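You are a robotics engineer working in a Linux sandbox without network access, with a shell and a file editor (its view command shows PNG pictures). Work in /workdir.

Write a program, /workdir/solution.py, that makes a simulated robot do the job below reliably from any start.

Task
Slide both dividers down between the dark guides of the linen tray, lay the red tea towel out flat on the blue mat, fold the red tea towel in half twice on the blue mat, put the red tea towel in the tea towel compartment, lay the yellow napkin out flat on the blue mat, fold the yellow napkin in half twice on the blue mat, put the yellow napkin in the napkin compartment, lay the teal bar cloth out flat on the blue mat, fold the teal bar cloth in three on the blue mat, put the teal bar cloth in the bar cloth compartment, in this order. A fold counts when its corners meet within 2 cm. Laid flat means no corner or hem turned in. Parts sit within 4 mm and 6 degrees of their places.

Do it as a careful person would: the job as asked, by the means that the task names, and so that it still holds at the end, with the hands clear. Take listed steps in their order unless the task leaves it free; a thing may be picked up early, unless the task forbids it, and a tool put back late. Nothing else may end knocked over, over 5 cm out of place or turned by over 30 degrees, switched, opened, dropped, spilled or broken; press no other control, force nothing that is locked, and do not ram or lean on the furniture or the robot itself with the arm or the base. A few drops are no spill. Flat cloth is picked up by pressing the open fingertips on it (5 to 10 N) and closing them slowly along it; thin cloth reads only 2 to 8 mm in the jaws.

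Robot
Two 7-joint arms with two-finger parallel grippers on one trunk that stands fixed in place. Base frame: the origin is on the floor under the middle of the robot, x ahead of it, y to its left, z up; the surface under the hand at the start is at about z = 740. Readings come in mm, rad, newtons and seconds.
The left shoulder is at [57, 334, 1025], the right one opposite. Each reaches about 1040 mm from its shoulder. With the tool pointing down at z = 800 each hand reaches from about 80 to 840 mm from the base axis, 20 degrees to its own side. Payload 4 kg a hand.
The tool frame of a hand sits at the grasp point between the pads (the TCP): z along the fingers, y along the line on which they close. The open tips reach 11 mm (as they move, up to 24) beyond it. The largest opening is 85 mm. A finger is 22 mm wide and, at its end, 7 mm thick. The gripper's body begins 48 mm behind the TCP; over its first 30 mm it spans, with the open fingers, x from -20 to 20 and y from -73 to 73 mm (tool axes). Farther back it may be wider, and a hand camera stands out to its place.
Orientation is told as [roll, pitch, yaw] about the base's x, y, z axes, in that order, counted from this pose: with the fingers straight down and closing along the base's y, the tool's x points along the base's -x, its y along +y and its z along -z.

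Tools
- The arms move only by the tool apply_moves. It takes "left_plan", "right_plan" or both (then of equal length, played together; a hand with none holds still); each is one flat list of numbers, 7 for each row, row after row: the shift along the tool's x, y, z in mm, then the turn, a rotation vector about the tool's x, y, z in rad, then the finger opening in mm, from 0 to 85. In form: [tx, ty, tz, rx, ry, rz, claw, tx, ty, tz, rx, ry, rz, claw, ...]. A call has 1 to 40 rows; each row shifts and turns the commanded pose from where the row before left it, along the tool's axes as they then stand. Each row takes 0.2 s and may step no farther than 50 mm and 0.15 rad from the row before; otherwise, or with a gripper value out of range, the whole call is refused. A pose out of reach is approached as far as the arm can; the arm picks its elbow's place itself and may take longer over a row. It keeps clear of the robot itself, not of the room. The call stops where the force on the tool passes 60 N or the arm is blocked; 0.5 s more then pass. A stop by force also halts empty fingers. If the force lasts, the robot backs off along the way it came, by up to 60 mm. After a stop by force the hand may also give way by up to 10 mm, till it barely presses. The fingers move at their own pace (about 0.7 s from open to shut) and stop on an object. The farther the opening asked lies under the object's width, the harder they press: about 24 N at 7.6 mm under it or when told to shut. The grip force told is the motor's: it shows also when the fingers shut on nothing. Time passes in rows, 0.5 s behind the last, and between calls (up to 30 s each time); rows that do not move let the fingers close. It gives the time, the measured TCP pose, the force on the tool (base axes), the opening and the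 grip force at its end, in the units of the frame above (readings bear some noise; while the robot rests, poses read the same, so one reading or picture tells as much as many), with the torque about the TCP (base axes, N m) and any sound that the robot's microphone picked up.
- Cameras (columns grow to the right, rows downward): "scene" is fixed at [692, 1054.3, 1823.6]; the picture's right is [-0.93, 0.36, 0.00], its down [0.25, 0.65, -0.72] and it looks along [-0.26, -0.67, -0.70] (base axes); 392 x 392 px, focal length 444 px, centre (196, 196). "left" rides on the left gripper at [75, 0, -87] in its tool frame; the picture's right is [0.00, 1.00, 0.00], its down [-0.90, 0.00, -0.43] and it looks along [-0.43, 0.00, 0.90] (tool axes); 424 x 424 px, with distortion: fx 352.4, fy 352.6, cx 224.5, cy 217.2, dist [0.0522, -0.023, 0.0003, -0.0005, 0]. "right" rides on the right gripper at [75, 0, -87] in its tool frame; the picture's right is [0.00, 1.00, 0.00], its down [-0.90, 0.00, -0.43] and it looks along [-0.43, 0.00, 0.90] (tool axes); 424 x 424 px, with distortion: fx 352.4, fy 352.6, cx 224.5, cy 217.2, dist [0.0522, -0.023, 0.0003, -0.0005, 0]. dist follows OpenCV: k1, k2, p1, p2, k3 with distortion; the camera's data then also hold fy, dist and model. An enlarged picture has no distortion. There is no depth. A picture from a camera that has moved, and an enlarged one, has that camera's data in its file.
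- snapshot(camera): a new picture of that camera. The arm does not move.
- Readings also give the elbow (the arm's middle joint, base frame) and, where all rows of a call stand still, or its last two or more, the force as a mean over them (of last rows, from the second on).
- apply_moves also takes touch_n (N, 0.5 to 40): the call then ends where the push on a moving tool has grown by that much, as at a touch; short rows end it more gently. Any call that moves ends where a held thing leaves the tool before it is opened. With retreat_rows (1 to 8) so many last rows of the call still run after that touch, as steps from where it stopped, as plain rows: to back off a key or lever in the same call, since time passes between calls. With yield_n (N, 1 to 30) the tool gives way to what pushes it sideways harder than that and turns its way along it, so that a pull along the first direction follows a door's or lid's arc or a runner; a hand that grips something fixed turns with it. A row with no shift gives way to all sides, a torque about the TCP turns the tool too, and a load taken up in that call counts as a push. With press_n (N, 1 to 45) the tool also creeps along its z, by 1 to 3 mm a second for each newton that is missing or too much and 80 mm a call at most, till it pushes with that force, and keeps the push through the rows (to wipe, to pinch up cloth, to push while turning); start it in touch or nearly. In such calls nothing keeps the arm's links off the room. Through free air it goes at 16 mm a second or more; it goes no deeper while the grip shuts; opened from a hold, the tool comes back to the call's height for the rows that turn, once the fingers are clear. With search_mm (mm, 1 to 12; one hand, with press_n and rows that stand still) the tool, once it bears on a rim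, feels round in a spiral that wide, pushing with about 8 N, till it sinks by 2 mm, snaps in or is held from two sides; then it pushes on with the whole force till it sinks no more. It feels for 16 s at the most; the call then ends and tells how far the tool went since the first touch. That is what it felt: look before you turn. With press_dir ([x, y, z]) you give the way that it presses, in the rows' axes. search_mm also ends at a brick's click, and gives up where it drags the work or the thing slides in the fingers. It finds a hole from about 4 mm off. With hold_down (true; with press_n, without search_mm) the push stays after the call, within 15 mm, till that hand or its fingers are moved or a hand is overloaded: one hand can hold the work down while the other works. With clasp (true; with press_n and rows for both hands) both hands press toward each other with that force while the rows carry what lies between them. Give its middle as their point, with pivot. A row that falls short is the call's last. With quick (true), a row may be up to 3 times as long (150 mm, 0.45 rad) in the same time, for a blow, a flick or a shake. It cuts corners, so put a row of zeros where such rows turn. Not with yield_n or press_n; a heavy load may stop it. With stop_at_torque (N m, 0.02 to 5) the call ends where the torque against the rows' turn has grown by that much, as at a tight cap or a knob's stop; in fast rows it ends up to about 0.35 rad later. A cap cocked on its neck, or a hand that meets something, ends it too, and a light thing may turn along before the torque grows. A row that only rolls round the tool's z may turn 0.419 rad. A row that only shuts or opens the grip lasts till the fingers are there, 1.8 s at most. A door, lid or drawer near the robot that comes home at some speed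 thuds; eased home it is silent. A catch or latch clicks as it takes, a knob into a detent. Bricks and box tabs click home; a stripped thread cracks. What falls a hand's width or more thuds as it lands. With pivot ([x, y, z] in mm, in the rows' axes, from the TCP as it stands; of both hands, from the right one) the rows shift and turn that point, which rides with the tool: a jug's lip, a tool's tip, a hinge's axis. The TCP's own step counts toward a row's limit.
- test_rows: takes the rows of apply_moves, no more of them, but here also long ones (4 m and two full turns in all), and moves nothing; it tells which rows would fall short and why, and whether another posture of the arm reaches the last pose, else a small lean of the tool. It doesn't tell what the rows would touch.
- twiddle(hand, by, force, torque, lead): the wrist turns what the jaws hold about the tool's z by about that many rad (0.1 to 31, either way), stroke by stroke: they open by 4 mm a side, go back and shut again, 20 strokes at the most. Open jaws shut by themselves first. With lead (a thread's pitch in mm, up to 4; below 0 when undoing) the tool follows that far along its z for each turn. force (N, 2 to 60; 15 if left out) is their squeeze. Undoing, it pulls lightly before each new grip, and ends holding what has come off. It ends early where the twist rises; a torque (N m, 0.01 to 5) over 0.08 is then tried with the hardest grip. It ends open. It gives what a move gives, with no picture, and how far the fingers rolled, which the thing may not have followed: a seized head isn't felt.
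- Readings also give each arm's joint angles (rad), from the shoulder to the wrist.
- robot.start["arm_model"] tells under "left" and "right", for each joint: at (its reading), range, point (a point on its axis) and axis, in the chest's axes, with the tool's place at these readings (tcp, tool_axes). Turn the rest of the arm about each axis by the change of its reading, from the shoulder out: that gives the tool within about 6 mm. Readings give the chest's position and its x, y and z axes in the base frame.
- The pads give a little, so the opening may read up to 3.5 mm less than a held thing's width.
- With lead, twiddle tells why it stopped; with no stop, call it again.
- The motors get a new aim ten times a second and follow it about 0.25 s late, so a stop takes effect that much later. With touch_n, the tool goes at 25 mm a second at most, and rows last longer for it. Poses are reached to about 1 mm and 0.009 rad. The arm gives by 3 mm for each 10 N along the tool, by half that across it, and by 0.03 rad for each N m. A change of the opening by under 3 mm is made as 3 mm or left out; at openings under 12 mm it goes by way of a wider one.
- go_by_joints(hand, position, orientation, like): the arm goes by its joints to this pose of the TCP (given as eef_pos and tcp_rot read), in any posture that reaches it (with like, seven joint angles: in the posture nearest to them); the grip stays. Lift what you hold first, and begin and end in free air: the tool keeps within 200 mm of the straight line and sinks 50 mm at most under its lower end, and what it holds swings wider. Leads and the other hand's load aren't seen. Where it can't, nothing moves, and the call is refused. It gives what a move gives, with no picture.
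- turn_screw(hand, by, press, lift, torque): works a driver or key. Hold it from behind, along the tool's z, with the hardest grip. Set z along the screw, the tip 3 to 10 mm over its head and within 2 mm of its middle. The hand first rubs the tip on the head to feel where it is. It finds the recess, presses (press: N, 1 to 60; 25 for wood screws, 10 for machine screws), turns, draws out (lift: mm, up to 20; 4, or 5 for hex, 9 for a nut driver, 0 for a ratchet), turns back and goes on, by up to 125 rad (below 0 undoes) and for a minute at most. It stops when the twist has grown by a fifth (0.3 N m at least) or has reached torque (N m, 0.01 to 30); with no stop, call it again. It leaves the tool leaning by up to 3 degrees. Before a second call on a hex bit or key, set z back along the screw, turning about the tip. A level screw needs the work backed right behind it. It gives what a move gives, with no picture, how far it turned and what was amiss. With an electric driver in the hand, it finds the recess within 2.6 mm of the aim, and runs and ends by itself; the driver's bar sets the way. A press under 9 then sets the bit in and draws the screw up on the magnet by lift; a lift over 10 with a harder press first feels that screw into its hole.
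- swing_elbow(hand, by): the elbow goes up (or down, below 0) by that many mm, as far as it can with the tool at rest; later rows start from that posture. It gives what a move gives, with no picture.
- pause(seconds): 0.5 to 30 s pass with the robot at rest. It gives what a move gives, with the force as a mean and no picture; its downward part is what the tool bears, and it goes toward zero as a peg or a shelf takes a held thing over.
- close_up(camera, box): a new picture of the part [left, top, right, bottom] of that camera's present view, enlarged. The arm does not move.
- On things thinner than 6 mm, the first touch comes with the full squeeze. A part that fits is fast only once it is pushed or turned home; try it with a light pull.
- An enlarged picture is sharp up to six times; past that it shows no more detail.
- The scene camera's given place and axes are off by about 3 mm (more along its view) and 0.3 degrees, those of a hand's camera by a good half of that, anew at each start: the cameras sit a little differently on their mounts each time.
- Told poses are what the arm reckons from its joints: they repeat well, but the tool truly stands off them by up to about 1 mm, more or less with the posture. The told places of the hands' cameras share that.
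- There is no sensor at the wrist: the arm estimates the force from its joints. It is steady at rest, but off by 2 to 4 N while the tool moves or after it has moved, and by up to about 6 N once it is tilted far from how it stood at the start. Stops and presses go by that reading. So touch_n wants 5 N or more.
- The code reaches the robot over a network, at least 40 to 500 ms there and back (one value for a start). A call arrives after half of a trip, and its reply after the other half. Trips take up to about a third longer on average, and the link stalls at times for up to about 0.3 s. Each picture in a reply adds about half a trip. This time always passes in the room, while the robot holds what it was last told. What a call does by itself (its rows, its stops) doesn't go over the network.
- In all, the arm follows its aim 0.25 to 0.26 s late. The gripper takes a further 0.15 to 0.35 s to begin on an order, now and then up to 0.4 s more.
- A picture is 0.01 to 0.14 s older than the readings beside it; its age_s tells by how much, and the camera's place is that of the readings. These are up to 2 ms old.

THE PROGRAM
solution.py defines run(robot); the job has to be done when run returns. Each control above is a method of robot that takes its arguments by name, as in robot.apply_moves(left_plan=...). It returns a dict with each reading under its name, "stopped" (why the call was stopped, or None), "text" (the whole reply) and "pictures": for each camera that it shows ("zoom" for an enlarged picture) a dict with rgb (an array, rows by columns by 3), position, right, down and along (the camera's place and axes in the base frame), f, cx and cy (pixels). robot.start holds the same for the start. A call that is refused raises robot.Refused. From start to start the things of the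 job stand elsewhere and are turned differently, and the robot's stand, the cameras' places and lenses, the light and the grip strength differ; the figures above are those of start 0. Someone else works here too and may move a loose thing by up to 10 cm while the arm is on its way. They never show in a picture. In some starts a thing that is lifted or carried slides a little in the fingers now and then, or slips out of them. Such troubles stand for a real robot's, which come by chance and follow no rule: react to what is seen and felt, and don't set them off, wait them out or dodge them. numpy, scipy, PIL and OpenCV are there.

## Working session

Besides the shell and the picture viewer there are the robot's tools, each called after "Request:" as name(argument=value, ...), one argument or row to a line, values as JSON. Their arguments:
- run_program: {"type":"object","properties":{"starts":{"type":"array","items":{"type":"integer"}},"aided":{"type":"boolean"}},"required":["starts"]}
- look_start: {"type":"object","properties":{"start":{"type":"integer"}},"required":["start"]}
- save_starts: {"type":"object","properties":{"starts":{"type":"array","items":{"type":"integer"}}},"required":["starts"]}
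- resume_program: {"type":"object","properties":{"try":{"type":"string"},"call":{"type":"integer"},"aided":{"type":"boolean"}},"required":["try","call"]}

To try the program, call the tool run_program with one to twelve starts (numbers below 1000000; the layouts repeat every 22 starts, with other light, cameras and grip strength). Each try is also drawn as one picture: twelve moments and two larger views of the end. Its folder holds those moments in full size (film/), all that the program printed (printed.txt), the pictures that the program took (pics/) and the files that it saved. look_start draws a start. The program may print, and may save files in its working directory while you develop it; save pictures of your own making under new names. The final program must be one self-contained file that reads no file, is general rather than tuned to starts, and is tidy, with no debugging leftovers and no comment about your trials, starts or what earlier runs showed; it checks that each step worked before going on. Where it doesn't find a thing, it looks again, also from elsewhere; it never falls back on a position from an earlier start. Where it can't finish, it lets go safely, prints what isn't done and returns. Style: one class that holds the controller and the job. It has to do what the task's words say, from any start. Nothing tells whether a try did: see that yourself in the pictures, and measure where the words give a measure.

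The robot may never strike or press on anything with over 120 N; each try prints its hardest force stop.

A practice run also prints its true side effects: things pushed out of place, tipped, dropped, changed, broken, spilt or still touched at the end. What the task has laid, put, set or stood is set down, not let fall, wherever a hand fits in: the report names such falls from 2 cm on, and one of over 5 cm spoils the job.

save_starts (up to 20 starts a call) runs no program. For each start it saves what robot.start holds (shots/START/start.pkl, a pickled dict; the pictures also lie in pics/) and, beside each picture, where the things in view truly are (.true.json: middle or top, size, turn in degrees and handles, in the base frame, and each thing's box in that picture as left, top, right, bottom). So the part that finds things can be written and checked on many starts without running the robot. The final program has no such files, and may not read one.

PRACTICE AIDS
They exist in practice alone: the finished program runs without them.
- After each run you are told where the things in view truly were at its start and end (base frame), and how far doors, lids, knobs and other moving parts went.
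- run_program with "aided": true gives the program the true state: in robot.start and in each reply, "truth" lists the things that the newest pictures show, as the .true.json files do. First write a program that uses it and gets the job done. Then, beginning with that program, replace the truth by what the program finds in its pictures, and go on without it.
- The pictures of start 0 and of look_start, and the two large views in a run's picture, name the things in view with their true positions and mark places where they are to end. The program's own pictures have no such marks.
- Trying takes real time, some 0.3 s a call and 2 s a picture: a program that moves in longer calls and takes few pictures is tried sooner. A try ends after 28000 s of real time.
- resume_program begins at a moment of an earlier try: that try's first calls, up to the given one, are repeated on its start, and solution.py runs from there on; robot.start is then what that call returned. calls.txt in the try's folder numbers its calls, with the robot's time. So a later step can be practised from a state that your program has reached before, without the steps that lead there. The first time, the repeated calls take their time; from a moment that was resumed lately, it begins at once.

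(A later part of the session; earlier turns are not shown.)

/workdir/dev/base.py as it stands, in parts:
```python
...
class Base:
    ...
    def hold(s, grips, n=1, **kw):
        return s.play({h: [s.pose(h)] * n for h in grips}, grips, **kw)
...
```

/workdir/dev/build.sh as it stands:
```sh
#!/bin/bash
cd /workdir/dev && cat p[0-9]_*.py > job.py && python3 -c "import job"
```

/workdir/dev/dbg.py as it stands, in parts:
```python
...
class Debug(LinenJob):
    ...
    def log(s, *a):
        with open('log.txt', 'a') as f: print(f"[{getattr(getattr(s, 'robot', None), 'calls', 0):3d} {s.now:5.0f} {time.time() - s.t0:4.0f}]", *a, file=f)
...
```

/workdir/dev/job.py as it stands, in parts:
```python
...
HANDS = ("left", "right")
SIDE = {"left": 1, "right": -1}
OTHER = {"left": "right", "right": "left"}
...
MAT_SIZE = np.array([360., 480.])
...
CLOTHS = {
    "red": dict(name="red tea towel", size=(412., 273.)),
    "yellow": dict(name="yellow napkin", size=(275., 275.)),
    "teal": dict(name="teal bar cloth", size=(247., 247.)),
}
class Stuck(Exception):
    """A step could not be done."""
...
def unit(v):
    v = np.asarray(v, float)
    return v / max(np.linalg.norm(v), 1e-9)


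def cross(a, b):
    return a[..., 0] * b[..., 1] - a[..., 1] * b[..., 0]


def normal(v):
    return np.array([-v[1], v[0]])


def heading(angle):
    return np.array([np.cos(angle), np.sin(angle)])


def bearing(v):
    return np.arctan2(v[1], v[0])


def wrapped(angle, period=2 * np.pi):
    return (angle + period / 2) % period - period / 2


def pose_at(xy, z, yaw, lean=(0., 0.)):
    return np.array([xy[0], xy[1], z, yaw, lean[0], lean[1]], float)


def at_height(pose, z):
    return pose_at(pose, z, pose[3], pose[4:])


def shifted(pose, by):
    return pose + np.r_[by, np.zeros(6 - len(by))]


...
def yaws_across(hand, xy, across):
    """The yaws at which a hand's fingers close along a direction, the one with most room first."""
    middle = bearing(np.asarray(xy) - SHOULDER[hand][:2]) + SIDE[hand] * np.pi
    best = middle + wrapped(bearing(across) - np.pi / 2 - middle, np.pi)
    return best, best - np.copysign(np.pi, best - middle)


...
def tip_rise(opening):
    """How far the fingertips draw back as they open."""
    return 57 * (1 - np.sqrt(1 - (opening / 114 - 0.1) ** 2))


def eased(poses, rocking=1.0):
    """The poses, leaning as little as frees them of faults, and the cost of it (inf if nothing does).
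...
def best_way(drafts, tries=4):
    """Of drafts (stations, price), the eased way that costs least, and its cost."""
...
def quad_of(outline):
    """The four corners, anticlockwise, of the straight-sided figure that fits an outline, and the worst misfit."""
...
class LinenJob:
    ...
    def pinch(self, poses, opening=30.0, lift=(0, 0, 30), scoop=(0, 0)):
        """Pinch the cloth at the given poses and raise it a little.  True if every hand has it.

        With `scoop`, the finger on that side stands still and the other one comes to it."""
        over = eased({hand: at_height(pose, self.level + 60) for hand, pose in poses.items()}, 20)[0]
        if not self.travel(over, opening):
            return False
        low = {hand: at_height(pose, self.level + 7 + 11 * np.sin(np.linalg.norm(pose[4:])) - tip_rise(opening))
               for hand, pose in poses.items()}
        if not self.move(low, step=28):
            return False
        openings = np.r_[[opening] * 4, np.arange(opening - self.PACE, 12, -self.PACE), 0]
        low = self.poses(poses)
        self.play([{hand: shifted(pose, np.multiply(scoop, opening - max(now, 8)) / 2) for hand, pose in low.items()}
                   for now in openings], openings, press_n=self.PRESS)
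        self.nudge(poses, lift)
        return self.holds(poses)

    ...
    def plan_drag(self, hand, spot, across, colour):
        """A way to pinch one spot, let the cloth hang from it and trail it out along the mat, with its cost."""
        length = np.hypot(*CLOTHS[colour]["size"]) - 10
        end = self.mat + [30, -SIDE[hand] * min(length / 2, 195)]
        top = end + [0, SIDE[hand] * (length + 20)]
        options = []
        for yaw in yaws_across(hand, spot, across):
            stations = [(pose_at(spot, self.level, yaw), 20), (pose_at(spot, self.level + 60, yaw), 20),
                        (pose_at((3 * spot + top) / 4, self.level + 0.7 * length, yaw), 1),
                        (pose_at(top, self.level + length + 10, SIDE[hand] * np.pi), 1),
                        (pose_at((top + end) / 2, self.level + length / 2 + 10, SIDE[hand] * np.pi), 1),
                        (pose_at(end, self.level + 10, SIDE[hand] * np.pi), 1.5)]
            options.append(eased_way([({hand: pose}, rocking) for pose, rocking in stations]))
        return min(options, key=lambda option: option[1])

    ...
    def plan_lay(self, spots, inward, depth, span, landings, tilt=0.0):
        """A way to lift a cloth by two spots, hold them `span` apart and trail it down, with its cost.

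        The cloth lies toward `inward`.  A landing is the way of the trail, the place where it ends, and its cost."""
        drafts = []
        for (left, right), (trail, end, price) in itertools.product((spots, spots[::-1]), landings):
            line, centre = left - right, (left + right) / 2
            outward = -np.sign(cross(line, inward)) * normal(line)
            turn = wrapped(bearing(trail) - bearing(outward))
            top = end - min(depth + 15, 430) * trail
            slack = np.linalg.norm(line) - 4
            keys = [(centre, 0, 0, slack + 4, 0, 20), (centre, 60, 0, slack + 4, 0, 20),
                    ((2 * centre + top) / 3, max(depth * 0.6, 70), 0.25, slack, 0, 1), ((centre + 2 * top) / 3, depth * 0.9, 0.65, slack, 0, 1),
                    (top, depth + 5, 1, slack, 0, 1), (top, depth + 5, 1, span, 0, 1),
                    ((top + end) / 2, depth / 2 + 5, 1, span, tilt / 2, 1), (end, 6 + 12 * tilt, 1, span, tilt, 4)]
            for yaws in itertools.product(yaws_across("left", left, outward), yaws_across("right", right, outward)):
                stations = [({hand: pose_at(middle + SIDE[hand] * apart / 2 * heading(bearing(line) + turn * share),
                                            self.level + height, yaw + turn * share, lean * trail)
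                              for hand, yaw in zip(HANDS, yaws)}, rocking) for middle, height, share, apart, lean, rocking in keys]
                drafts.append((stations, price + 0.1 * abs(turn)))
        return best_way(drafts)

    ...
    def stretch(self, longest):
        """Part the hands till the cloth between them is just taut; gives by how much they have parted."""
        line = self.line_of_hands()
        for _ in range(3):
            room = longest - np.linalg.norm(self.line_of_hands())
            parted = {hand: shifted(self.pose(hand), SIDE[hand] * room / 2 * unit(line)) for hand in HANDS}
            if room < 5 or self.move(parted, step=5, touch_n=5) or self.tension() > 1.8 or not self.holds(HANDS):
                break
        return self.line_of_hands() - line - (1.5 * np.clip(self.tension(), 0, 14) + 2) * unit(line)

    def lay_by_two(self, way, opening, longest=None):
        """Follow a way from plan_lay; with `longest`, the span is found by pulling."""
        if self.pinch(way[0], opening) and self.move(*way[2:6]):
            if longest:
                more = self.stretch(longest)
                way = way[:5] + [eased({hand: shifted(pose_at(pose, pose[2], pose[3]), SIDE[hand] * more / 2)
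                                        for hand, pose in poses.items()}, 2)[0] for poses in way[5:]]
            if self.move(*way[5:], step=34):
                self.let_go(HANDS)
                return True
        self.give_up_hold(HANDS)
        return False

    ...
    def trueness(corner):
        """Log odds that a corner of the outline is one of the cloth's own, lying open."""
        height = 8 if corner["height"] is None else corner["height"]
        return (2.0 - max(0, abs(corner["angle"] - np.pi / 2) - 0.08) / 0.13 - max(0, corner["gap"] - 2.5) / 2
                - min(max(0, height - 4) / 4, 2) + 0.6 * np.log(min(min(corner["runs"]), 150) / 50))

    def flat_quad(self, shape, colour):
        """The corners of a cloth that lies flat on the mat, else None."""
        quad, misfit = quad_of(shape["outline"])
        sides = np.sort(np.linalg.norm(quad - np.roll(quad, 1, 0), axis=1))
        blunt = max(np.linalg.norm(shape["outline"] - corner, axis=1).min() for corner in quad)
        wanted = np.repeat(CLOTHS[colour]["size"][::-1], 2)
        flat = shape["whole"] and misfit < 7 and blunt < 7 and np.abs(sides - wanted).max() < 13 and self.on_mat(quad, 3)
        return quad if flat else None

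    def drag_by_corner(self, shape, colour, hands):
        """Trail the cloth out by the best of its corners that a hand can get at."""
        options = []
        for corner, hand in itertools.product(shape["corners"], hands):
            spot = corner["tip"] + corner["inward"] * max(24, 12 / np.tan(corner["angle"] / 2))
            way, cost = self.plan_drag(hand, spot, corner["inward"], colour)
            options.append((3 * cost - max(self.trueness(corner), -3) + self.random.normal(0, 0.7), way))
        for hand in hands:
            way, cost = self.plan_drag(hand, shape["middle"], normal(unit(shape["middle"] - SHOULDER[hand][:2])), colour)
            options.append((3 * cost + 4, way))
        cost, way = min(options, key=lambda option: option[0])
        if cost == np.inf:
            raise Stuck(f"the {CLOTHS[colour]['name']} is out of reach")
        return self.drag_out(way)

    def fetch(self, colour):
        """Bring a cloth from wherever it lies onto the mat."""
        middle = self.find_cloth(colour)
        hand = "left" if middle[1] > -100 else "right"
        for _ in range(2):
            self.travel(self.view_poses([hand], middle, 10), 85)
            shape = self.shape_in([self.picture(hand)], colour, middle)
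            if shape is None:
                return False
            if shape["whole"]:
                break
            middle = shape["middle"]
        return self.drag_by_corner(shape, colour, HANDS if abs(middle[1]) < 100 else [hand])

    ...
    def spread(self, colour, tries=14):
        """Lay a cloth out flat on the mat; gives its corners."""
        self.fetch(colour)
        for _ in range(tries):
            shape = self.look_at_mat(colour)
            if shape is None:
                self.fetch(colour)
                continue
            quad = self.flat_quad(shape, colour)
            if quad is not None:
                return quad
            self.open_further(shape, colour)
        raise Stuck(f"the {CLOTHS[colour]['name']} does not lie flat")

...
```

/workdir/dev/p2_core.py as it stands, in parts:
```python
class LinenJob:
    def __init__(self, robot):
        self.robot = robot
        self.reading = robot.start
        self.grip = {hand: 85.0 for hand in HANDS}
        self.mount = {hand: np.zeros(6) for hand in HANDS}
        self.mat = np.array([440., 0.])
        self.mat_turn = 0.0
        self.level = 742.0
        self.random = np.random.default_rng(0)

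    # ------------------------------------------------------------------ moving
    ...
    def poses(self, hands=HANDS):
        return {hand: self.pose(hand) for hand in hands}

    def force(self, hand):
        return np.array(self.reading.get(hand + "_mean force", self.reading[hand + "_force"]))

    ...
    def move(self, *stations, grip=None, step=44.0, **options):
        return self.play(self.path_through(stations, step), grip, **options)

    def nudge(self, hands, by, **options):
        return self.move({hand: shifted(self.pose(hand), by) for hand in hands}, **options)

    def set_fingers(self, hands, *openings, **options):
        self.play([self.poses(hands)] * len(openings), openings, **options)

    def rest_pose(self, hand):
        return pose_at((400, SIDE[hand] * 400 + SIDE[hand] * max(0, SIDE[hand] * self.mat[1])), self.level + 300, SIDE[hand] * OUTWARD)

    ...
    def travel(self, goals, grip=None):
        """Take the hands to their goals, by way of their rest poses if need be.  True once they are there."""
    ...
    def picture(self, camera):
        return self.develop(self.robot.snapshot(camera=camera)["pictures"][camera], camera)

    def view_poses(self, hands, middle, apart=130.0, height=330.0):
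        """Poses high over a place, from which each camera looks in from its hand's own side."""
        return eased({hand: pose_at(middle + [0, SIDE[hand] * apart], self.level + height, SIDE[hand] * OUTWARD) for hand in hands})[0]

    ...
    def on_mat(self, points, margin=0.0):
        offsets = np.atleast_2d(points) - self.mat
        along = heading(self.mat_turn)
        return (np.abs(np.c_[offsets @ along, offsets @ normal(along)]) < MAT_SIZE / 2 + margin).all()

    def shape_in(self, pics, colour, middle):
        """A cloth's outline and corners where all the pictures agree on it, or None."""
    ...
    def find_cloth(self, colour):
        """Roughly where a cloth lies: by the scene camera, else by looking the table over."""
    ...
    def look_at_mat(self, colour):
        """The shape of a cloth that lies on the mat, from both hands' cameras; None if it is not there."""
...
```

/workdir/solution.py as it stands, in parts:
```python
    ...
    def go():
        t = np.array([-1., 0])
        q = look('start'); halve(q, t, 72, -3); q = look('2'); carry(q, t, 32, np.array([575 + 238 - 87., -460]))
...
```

View /workdir/dev/v.png

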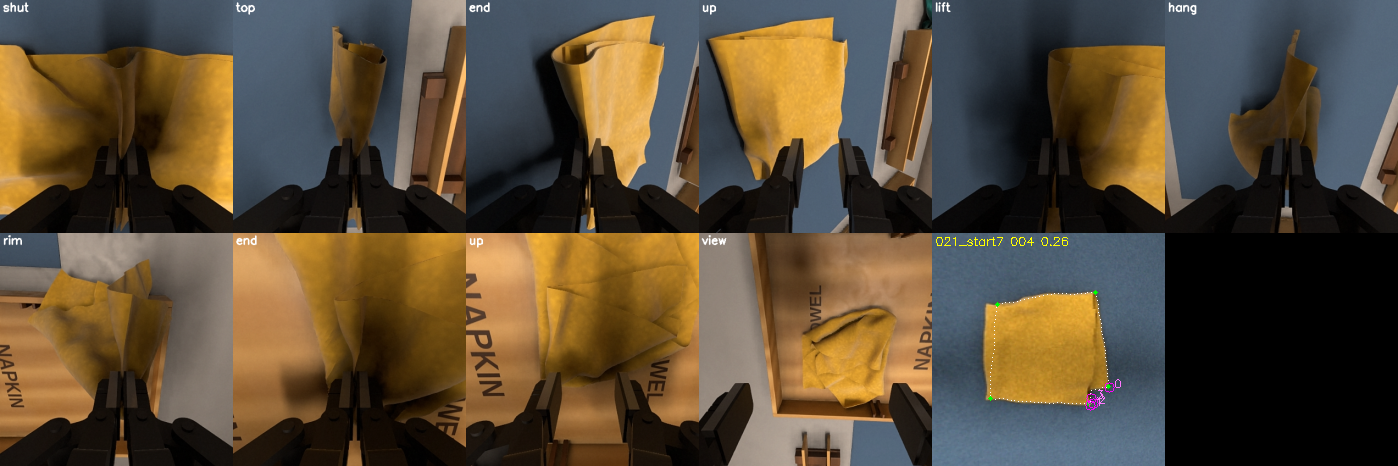

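```bash
cd /workdir
cat > dev/p3_cloth.py <<'E'
    # ------------------------------------------------------------------ handling cloth

    def pinch(self, poses, opening=30.0, lift=(0, 0, 30)):
        """Pinch the cloth at the given poses and raise it a little.  True if every hand has it."""
        def at(height):
            return {hand: at_height(pose, self.level + height + 11 * np.sin(np.linalg.norm(pose[4:])) - tip_rise(opening))
                    for hand, pose in poses.items()}

        if not self.travel(eased(at(65), 20)[0], opening) or not self.move(at(32)):
            return False
        self.move(at(7), step=5, touch_n=7)
        if any(self.pose(hand)[2] > pose[2] and self.force(hand)[2] > 4 for hand, pose in at(16).items()):
            return False
        self.set_fingers(poses, *[opening] * 4, *np.arange(opening - 5, 12, -5), 0, press_n=10)
        self.nudge(poses, lift)
        return self.holds(poses)

    def holds(self, hands):
        return all(self.width(hand) > 0.6 for hand in hands)

    def let_go(self, hands, opening=36.0):
        self.set_fingers(hands, opening)
        self.nudge(hands, [0, 0, 60], step=30)

    def give_up_hold(self, hands):
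        """Trail whatever the hands still hold down on the mat, and let go."""
        empty = [hand for hand in hands if not self.holds([hand])]
        for hand in empty:
            self.let_go([hand])
        held = self.poses([hand for hand in hands if hand not in empty])
        if held:
            middle, height = np.split(np.mean([pose[:3] for pose in held.values()], 0) - [0, 0, self.level], [2])
            toward = unit(self.mat - middle) * min(height[0] - 15, np.linalg.norm(self.mat - middle) + 100) * (height[0] > 70)
            lowered = {hand: at_height(shifted(pose, toward), self.level + 15) for hand, pose in held.items()}
            self.move(eased(lowered)[0], step=30)
            self.let_go(held)

    def plan_drag(self, hand, spot, across, colour):
        """A way to pinch one spot, let the cloth hang from it and trail it out along the mat, with its cost."""
        length = np.hypot(*CLOTHS[colour]["size"]) - 30
        end = self.mat + [10, -SIDE[hand] * min(length / 2, 205)]
        top = end + [0, SIDE[hand] * (length + 20)]
        drafts = []
        for yaw in yaws_across(hand, spot, across):
            stations = [(pose_at(spot, self.level, yaw), 20), (pose_at(spot, self.level + 60, yaw), 20),
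                        (pose_at((3 * spot + top) / 4, self.level + 0.7 * length, yaw), 1),
                        (pose_at(top, self.level + length + 10, SIDE[hand] * np.pi), 1),
                        (pose_at((top + end) / 2, self.level + length / 2 + 10, SIDE[hand] * np.pi), 1),
                        (pose_at(end, self.level + 10, SIDE[hand] * np.pi), 1.5)]
            drafts.append(([({hand: pose}, rocking) for pose, rocking in stations], 0))
        return best_way(drafts)

    def drag_out(self, way, opening):
        hands = list(way[0])
        self.travel({OTHER[hands[0]]: self.rest_pose(OTHER[hands[0]])})
        if self.pinch(way[0], opening) and self.move(*way[2:4]) and self.move(*way[4:], step=38):
            self.let_go(hands)
            return True
        self.give_up_hold(hands)
        return False

    def landings(self, width, depth, strict):
        """The ways to trail a cloth of this width and depth down on the mat: (way, end, price)."""
        found = []
        for side in range(4):
            trail = heading(self.mat_turn + side * np.pi / 2)
            length, breadth = MAT_SIZE[side % 2], MAT_SIZE[1 - side % 2]
            room = np.maximum(np.roll([length - depth, breadth - width], side) / 2 - 30, 0)
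            middle = self.mat + np.clip([420, 0] - self.mat, -room, room)
            overhang = max(depth - length + 20, 0) + max(width - breadth + 20, 0)
            price = overhang / (10 if strict else 80) + 0.15 * (side % 2)
            found.append((trail, middle + trail * (min(depth, length - 20) / 2 - 22), price))
        return found

    def plan_lay(self, spots, inward, span, landings, profile):
        """A way to lift a cloth by two spots, hold them `span` apart and trail it down, with its cost.

        The cloth lies toward `inward`.  The profile gives the way down as (distance to go, height, lean)."""
        drafts = []
        for (left, right), (trail, end, price) in itertools.product((spots, spots[::-1]), landings):
            line, centre = left - right, (left + right) / 2
            outward = -np.sign(cross(line, inward)) * normal(line)
            turn = wrapped(bearing(trail) - bearing(outward))
            top, height, slack = end - profile[0][0] * trail, profile[0][1], np.linalg.norm(line) - 4
            keys = [(centre, 0, 0, slack + 4, 0, 20), (centre, 60, 0, slack + 4, 0, 20),
                    ((2 * centre + top) / 3, max(height * 0.6, 80), 0.25, slack, 0, 1),
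                    ((centre + 2 * top) / 3, height * 0.9, 0.65, slack, 0, 1), (top, height, 1, slack, 0, 1)]
            keys += [(end - back * trail, z, 1, span, lean, 1 if back else 4) for back, z, lean in profile]
            for yaws in itertools.product(yaws_across("left", left, outward), yaws_across("right", right, outward)):
                stations = [({hand: pose_at(middle + SIDE[hand] * apart / 2 * heading(bearing(line) + turn * share),
                                            self.level + z, yaw + turn * share, lean * trail)
                              for hand, yaw in zip(HANDS, yaws)}, rocking) for middle, z, share, apart, lean, rocking in keys]
                drafts.append((stations, price + 0.1 * abs(turn)))
        return best_way(drafts)

    def line_of_hands(self):
        return self.pose("left")[:2] - self.pose("right")[:2]

    def tension(self):
        return (self.force("right") - self.force("left"))[:2] @ unit(self.line_of_hands()) / 2

    def stretch(self, longest):
        """Part the hands till the cloth between them is just taut; gives by how much they have parted."""
        line = self.line_of_hands()
        for _ in range(3):
            room = longest - np.linalg.norm(self.line_of_hands())
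            parted = {hand: shifted(self.pose(hand), SIDE[hand] * room / 2 * unit(line)) for hand in HANDS}
            if room < 5 or self.move(parted, step=5, touch_n=5) or self.tension() > 1.8 or not self.holds(HANDS):
                break
        return self.line_of_hands() - line - (1.5 * np.clip(self.tension(), 0, 14) + 2) * unit(line)

    def lay_by_two(self, way, opening, longest=None):
        """Follow a way from plan_lay; with `longest`, the span is found by pulling."""
        if self.pinch(way[0], opening) and self.move(*way[2:6]):
            if longest:
                more = self.stretch(longest)
                way = way[:5] + [eased({hand: shifted(pose_at(pose, pose[2], pose[3]), SIDE[hand] * more / 2)
                                        for hand, pose in poses.items()}, 2)[0] for poses in way[5:]]
            if self.move(*way[5:], step=34):
                self.let_go(HANDS)
                return True
        self.give_up_hold(HANDS)
        return False

    # ------------------------------------------------------------------ spreading

    INSET = 15

    @staticmethod
    def trueness(corner):
        """Log odds that a corner of the outline is one of the cloth's own, lying open."""
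        height = 8 if corner["height"] is None else np.clip(corner["height"], 2, 14)
        return (2.2 - 6.9 * max(corner["angle"] - 1.66, 0) - 1.75 * max(1.48 - corner["angle"], 0) + 0.2 * min(corner["gap"], 5)
                - 0.24 * height + 0.6 * np.log(min(min(corner["runs"]), 150) / 50))

    @staticmethod
    def hem_spot(outline, corner, way, distance):
        """The spot for a pinch across the outline at a distance from a corner, and the way inward there."""
        before, at, after = outline[(corner["index"] + way * (int(distance) + np.array([-6, 0, 6]))) % len(outline)]
        inward = way * normal(unit(after - before))
        return at + 14 * inward, inward

    def corner_spot(self, outline, corner, way):
        return self.hem_spot(outline, corner, way, max(min(self.INSET, corner["runs"][way < 0] - 8), 15 / np.tan(min(corner["angle"], 1.6) / 2)))

    def flat_quad(self, shape, colour, leeway=0.0):
        """The corners of a cloth that lies flat on the mat, else None."""
        quad, misfit = quad_of(shape["outline"])
        sides = np.sort(np.linalg.norm(quad - np.roll(quad, 1, 0), axis=1))
        blunt = max(np.linalg.norm(shape["outline"] - corner, axis=1).min() for corner in quad)
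        short = np.repeat(CLOTHS[colour]["size"][::-1], 2) - sides
        flat = shape["whole"] and max(misfit, blunt) < 8 + leeway and np.abs(short).max() < 16 + leeway and self.on_mat(quad, 3)
        return quad if flat else None

    def drag_by_corner(self, shape, colour, hands):
        """Trail the cloth out by the best of its corners that a hand can get at."""
        holds = [(min(max(self.trueness(corner), -3), 1) + self.random.normal(0, 0.7), *self.corner_spot(shape["outline"], corner, way), 32)
                 for corner, way in itertools.product(shape["corners"], (1, -1))]
        holds += [(self.random.normal(-3, 1), shape["middle"], heading(angle), 50) for angle in (0, np.pi / 2)]
        best = -np.inf, None, None
        for (promise, spot, across, opening), hand in itertools.product(sorted(holds, key=lambda hold: -hold[0]), hands):
            if promise > best[0] and self.is_free(spot):
                way, cost = self.plan_drag(hand, spot, across, colour)
                best = max(best, (promise - 3 * cost, way, opening), key=lambda option: option[0])
        if best[1] is None:
            raise Stuck(f"the {CLOTHS[colour]['name']} is out of reach")
        return self.drag_out(*best[1:])

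    def is_free(self, spot):
        """Whether fingers can come down on a spot: on the table, and clear of the tray and the divider rest."""
        return spot[0] > self.mat[0] - MAT_SIZE[0] / 2 - 5 and all(
            cv2.pointPolygonTest(box.astype(np.float32), tuple(map(float, spot)), True) < -28 for box in self.obstacles)

    def fetch(self, colour):
        """Bring a cloth from wherever it lies onto the mat."""
        middle = self.find_cloth(colour)
        hand = "left" if middle[1] > -100 else "right"
        for _ in range(2):
            self.travel(self.view_poses([hand], middle, 10), 85)
            shape = self.shape_in([self.picture(hand)], colour, middle)
            if shape is None:
                return False
            if shape["whole"]:
                break
            middle = shape["middle"]
        return self.drag_by_corner(shape, colour, HANDS if abs(middle[1]) < 100 else [hand])

    def holds_for(self, shape, colour):
        """Pairs of spots to lay the cloth down by: (promise, spots, inward, span, width, depth, longest)."""
        corners, outline = shape["corners"], shape["outline"]
        long, short = CLOTHS[colour]["size"]
        for corner, way in itertools.product(corners, (1, -1)):
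            odds, run = self.trueness(corner), corner["runs"][way < 0]
            ends = [(way * (c["index"] - corner["index"]) % len(outline), c) for c in corners if c is not corner]
            length, end = min(ends, key=lambda entry: entry[0], default=(0, corner))
            side = min((long, short), key=lambda side: abs(side - length))
            chord = end["tip"] - corner["tip"]
            whole = -22 < length - side < 14 and np.linalg.norm(chord) > length - 25 and run > length - 80
            if whole and min(odds, self.trueness(end)) > -1:
                spots = [self.hem_spot(outline, corner, way, at)[0] for at in (self.INSET, length - self.INSET)]
                span = min(length, side) - 2 * self.INSET
                yield 4 + odds + self.trueness(end), spots, way * normal(chord), span, side, long + short - side, None
            elif run > 85 + self.INSET - 15 and corner["angle"] > 1.1:
                far = min(run - 22, (long if run > short + 10 else short) - 20)
                spots = [self.hem_spot(outline, corner, way, at)[0] for at in (self.INSET, far)]
                depth = max(np.hypot(long + short - side, side - far) for side in (long, short) if side > far)
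                yield odds + 2.5 * np.log(far / 70), spots, way * normal(spots[1] - spots[0]), far - self.INSET - 1, far + 100, depth, None
        for first, second in itertools.combinations(corners, 2):
            line = second["tip"] - first["tip"]
            inward = normal(line) * np.sign(normal(line) @ (shape["middle"] - first["tip"]) + 1e-6)
            spots = [max((self.corner_spot(outline, c, way) for way in (1, -1)), key=lambda spot: abs(spot[1] @ inward))[0] for c in (first, second)]
            apart = np.linalg.norm(spots[0] - spots[1])
            odds = sorted(max(self.trueness(c), -3) for c in (first, second))
            if 100 < apart < long + 10:
                yield 0.5 * odds[1] + 0.7 * odds[0] - 1, spots, inward, apart - 4, 330, 0.85 * np.hypot(long, short), np.hypot(long, short)

    def open_further(self, shape, colour, whim):
        """Lay the cloth down anew by the places that promise most; `whim` lets chance have a say."""
        holds = [(hold[0] + self.random.normal(0, whim), *hold[1:]) for hold in self.holds_for(shape, colour)]
        best = -1.5, None, None
        for promise, spots, inward, span, width, depth, longest in sorted(holds, key=lambda hold: -hold[0]):
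            if promise > best[0] and all(self.is_free(spot) for spot in spots):
                profile = [(depth + 15, depth + 5, 0), (depth / 2 + 8, depth / 2 + 5, 0), (0, 6, 0)]
                way, cost = self.plan_lay(spots, inward, span, self.landings(width, depth, width in CLOTHS[colour]["size"]), profile)
                best = max(best, (promise - cost, way, longest), key=lambda option: option[0])
        if best[1] is None:
            return self.drag_by_corner(shape, colour, HANDS)
        return self.lay_by_two(best[1], 32 if best[2] else 30, best[2])

    def spread(self, colour, tries=16):
        """Lay a cloth out flat on the mat; gives its corners."""
        self.fetch(colour)
        for count in range(tries):
            shape = self.look_at_mat(colour)
            if shape is None:
                self.fetch(colour)
                continue
            quad = self.flat_quad(shape, colour, np.clip(count - 3, 0, 6))
            if quad is not None:
                return quad
            self.open_further(shape, colour, 0.3 + 0.1 * count)
        raise Stuck(f"the {CLOTHS[colour]['name']} does not lie flat")

E
cat > dev/p4_fold.py <<'E'
    # ------------------------------------------------------------------ folding

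    @staticmethod
    def facing(quad, way):
        """A figure's corners, beginning with the two of the side that lies farthest along a way."""
        return np.roll(quad, -np.argmax((quad + np.roll(quad, -1, 0)) @ way), 0)

    def plan_halving(self, quad, trail, opening, offset, profile):
        """A way to lift a cloth by the line halfway along `trail` and lay it down doubled, with its cost."""
        quad = self.facing(quad, trail)
        middles = (quad[[0, 1]] + quad[[3, 2]]) / 2
        along = unit(middles[1] - middles[0])
        spots = middles + [13 * along, -13 * along] + offset * normal(along)
        depth, width = np.linalg.norm(quad[0] + quad[1] - quad[2] - quad[3]) / 4, np.linalg.norm(middles[1] - middles[0])
        landing = max(self.landings(width, depth + 40, True), key=lambda landing: landing[0] @ trail)
        return self.plan_lay(spots, -trail, width - 27, [landing], profile(depth - opening / 2 + 4))

E
python3 - <<'E'
s=open('/workdir/dev/p2_core.py').read()
s=s.replace("        self.level = 742.0\n","        self.level = 742.0\n        self.obstacles = []\n")
open('/workdir/dev/p2_core.py','w').write(s)
E
dev/build.sh; sed -n '1,30p' runs/008_start0/solution.py
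```

```text
import sys; sys.path.insert(0, '/workdir/dev')
from dbg import *
def run(robot):
    c = Debug(robot)
    def go():
        for h in HANDS: c.take_posture(h)
        c.find_mat(); save_state(c); c.log('MAT', c.mat, c.mat_turn, c.level, c.mount)
        colour = ['red', 'yellow', 'teal'][start_number() % 3]
        quad = c.spread(colour, 7)
        print('flat', colour, c.robot.calls)
    guarded(c, go)
```

```bash
cd /workdir; ls; ls dev runs
```

```text
dev
pics
runs
shots
solution.py
start0
dev:
__pycache__
base.py
build.sh
corners.py
dbg.py
fit_true.py
job.py
job_v1.py
p1_head.py
p2_core.py
p3_cloth.py
p4_fold.py
peeks.py
rep.sh
rows.py
scenes0.png
scenes1.png
sheet.py
show.py
v.png
v2.png
vis.py

runs:
003_start0
004_start0
004_start1
004_start10
004_start17
004_start2
004_start6
005_start0
005_start1
005_start2
006_start2
007_start0
007_start1
007_start10
007_start17
007_start2
007_start6
008_start0
008_start1
008_start10
008_start11
008_start2
008_start3
008_start4
008_start5
008_start6
008_start7
008_start8
008_start9
009_start10
010_start10
011_start5
012_start7
013_start7
014_start7
015_start7
016_start7
017_start7
018_start7
019_start7
020_start7
021_start7
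```

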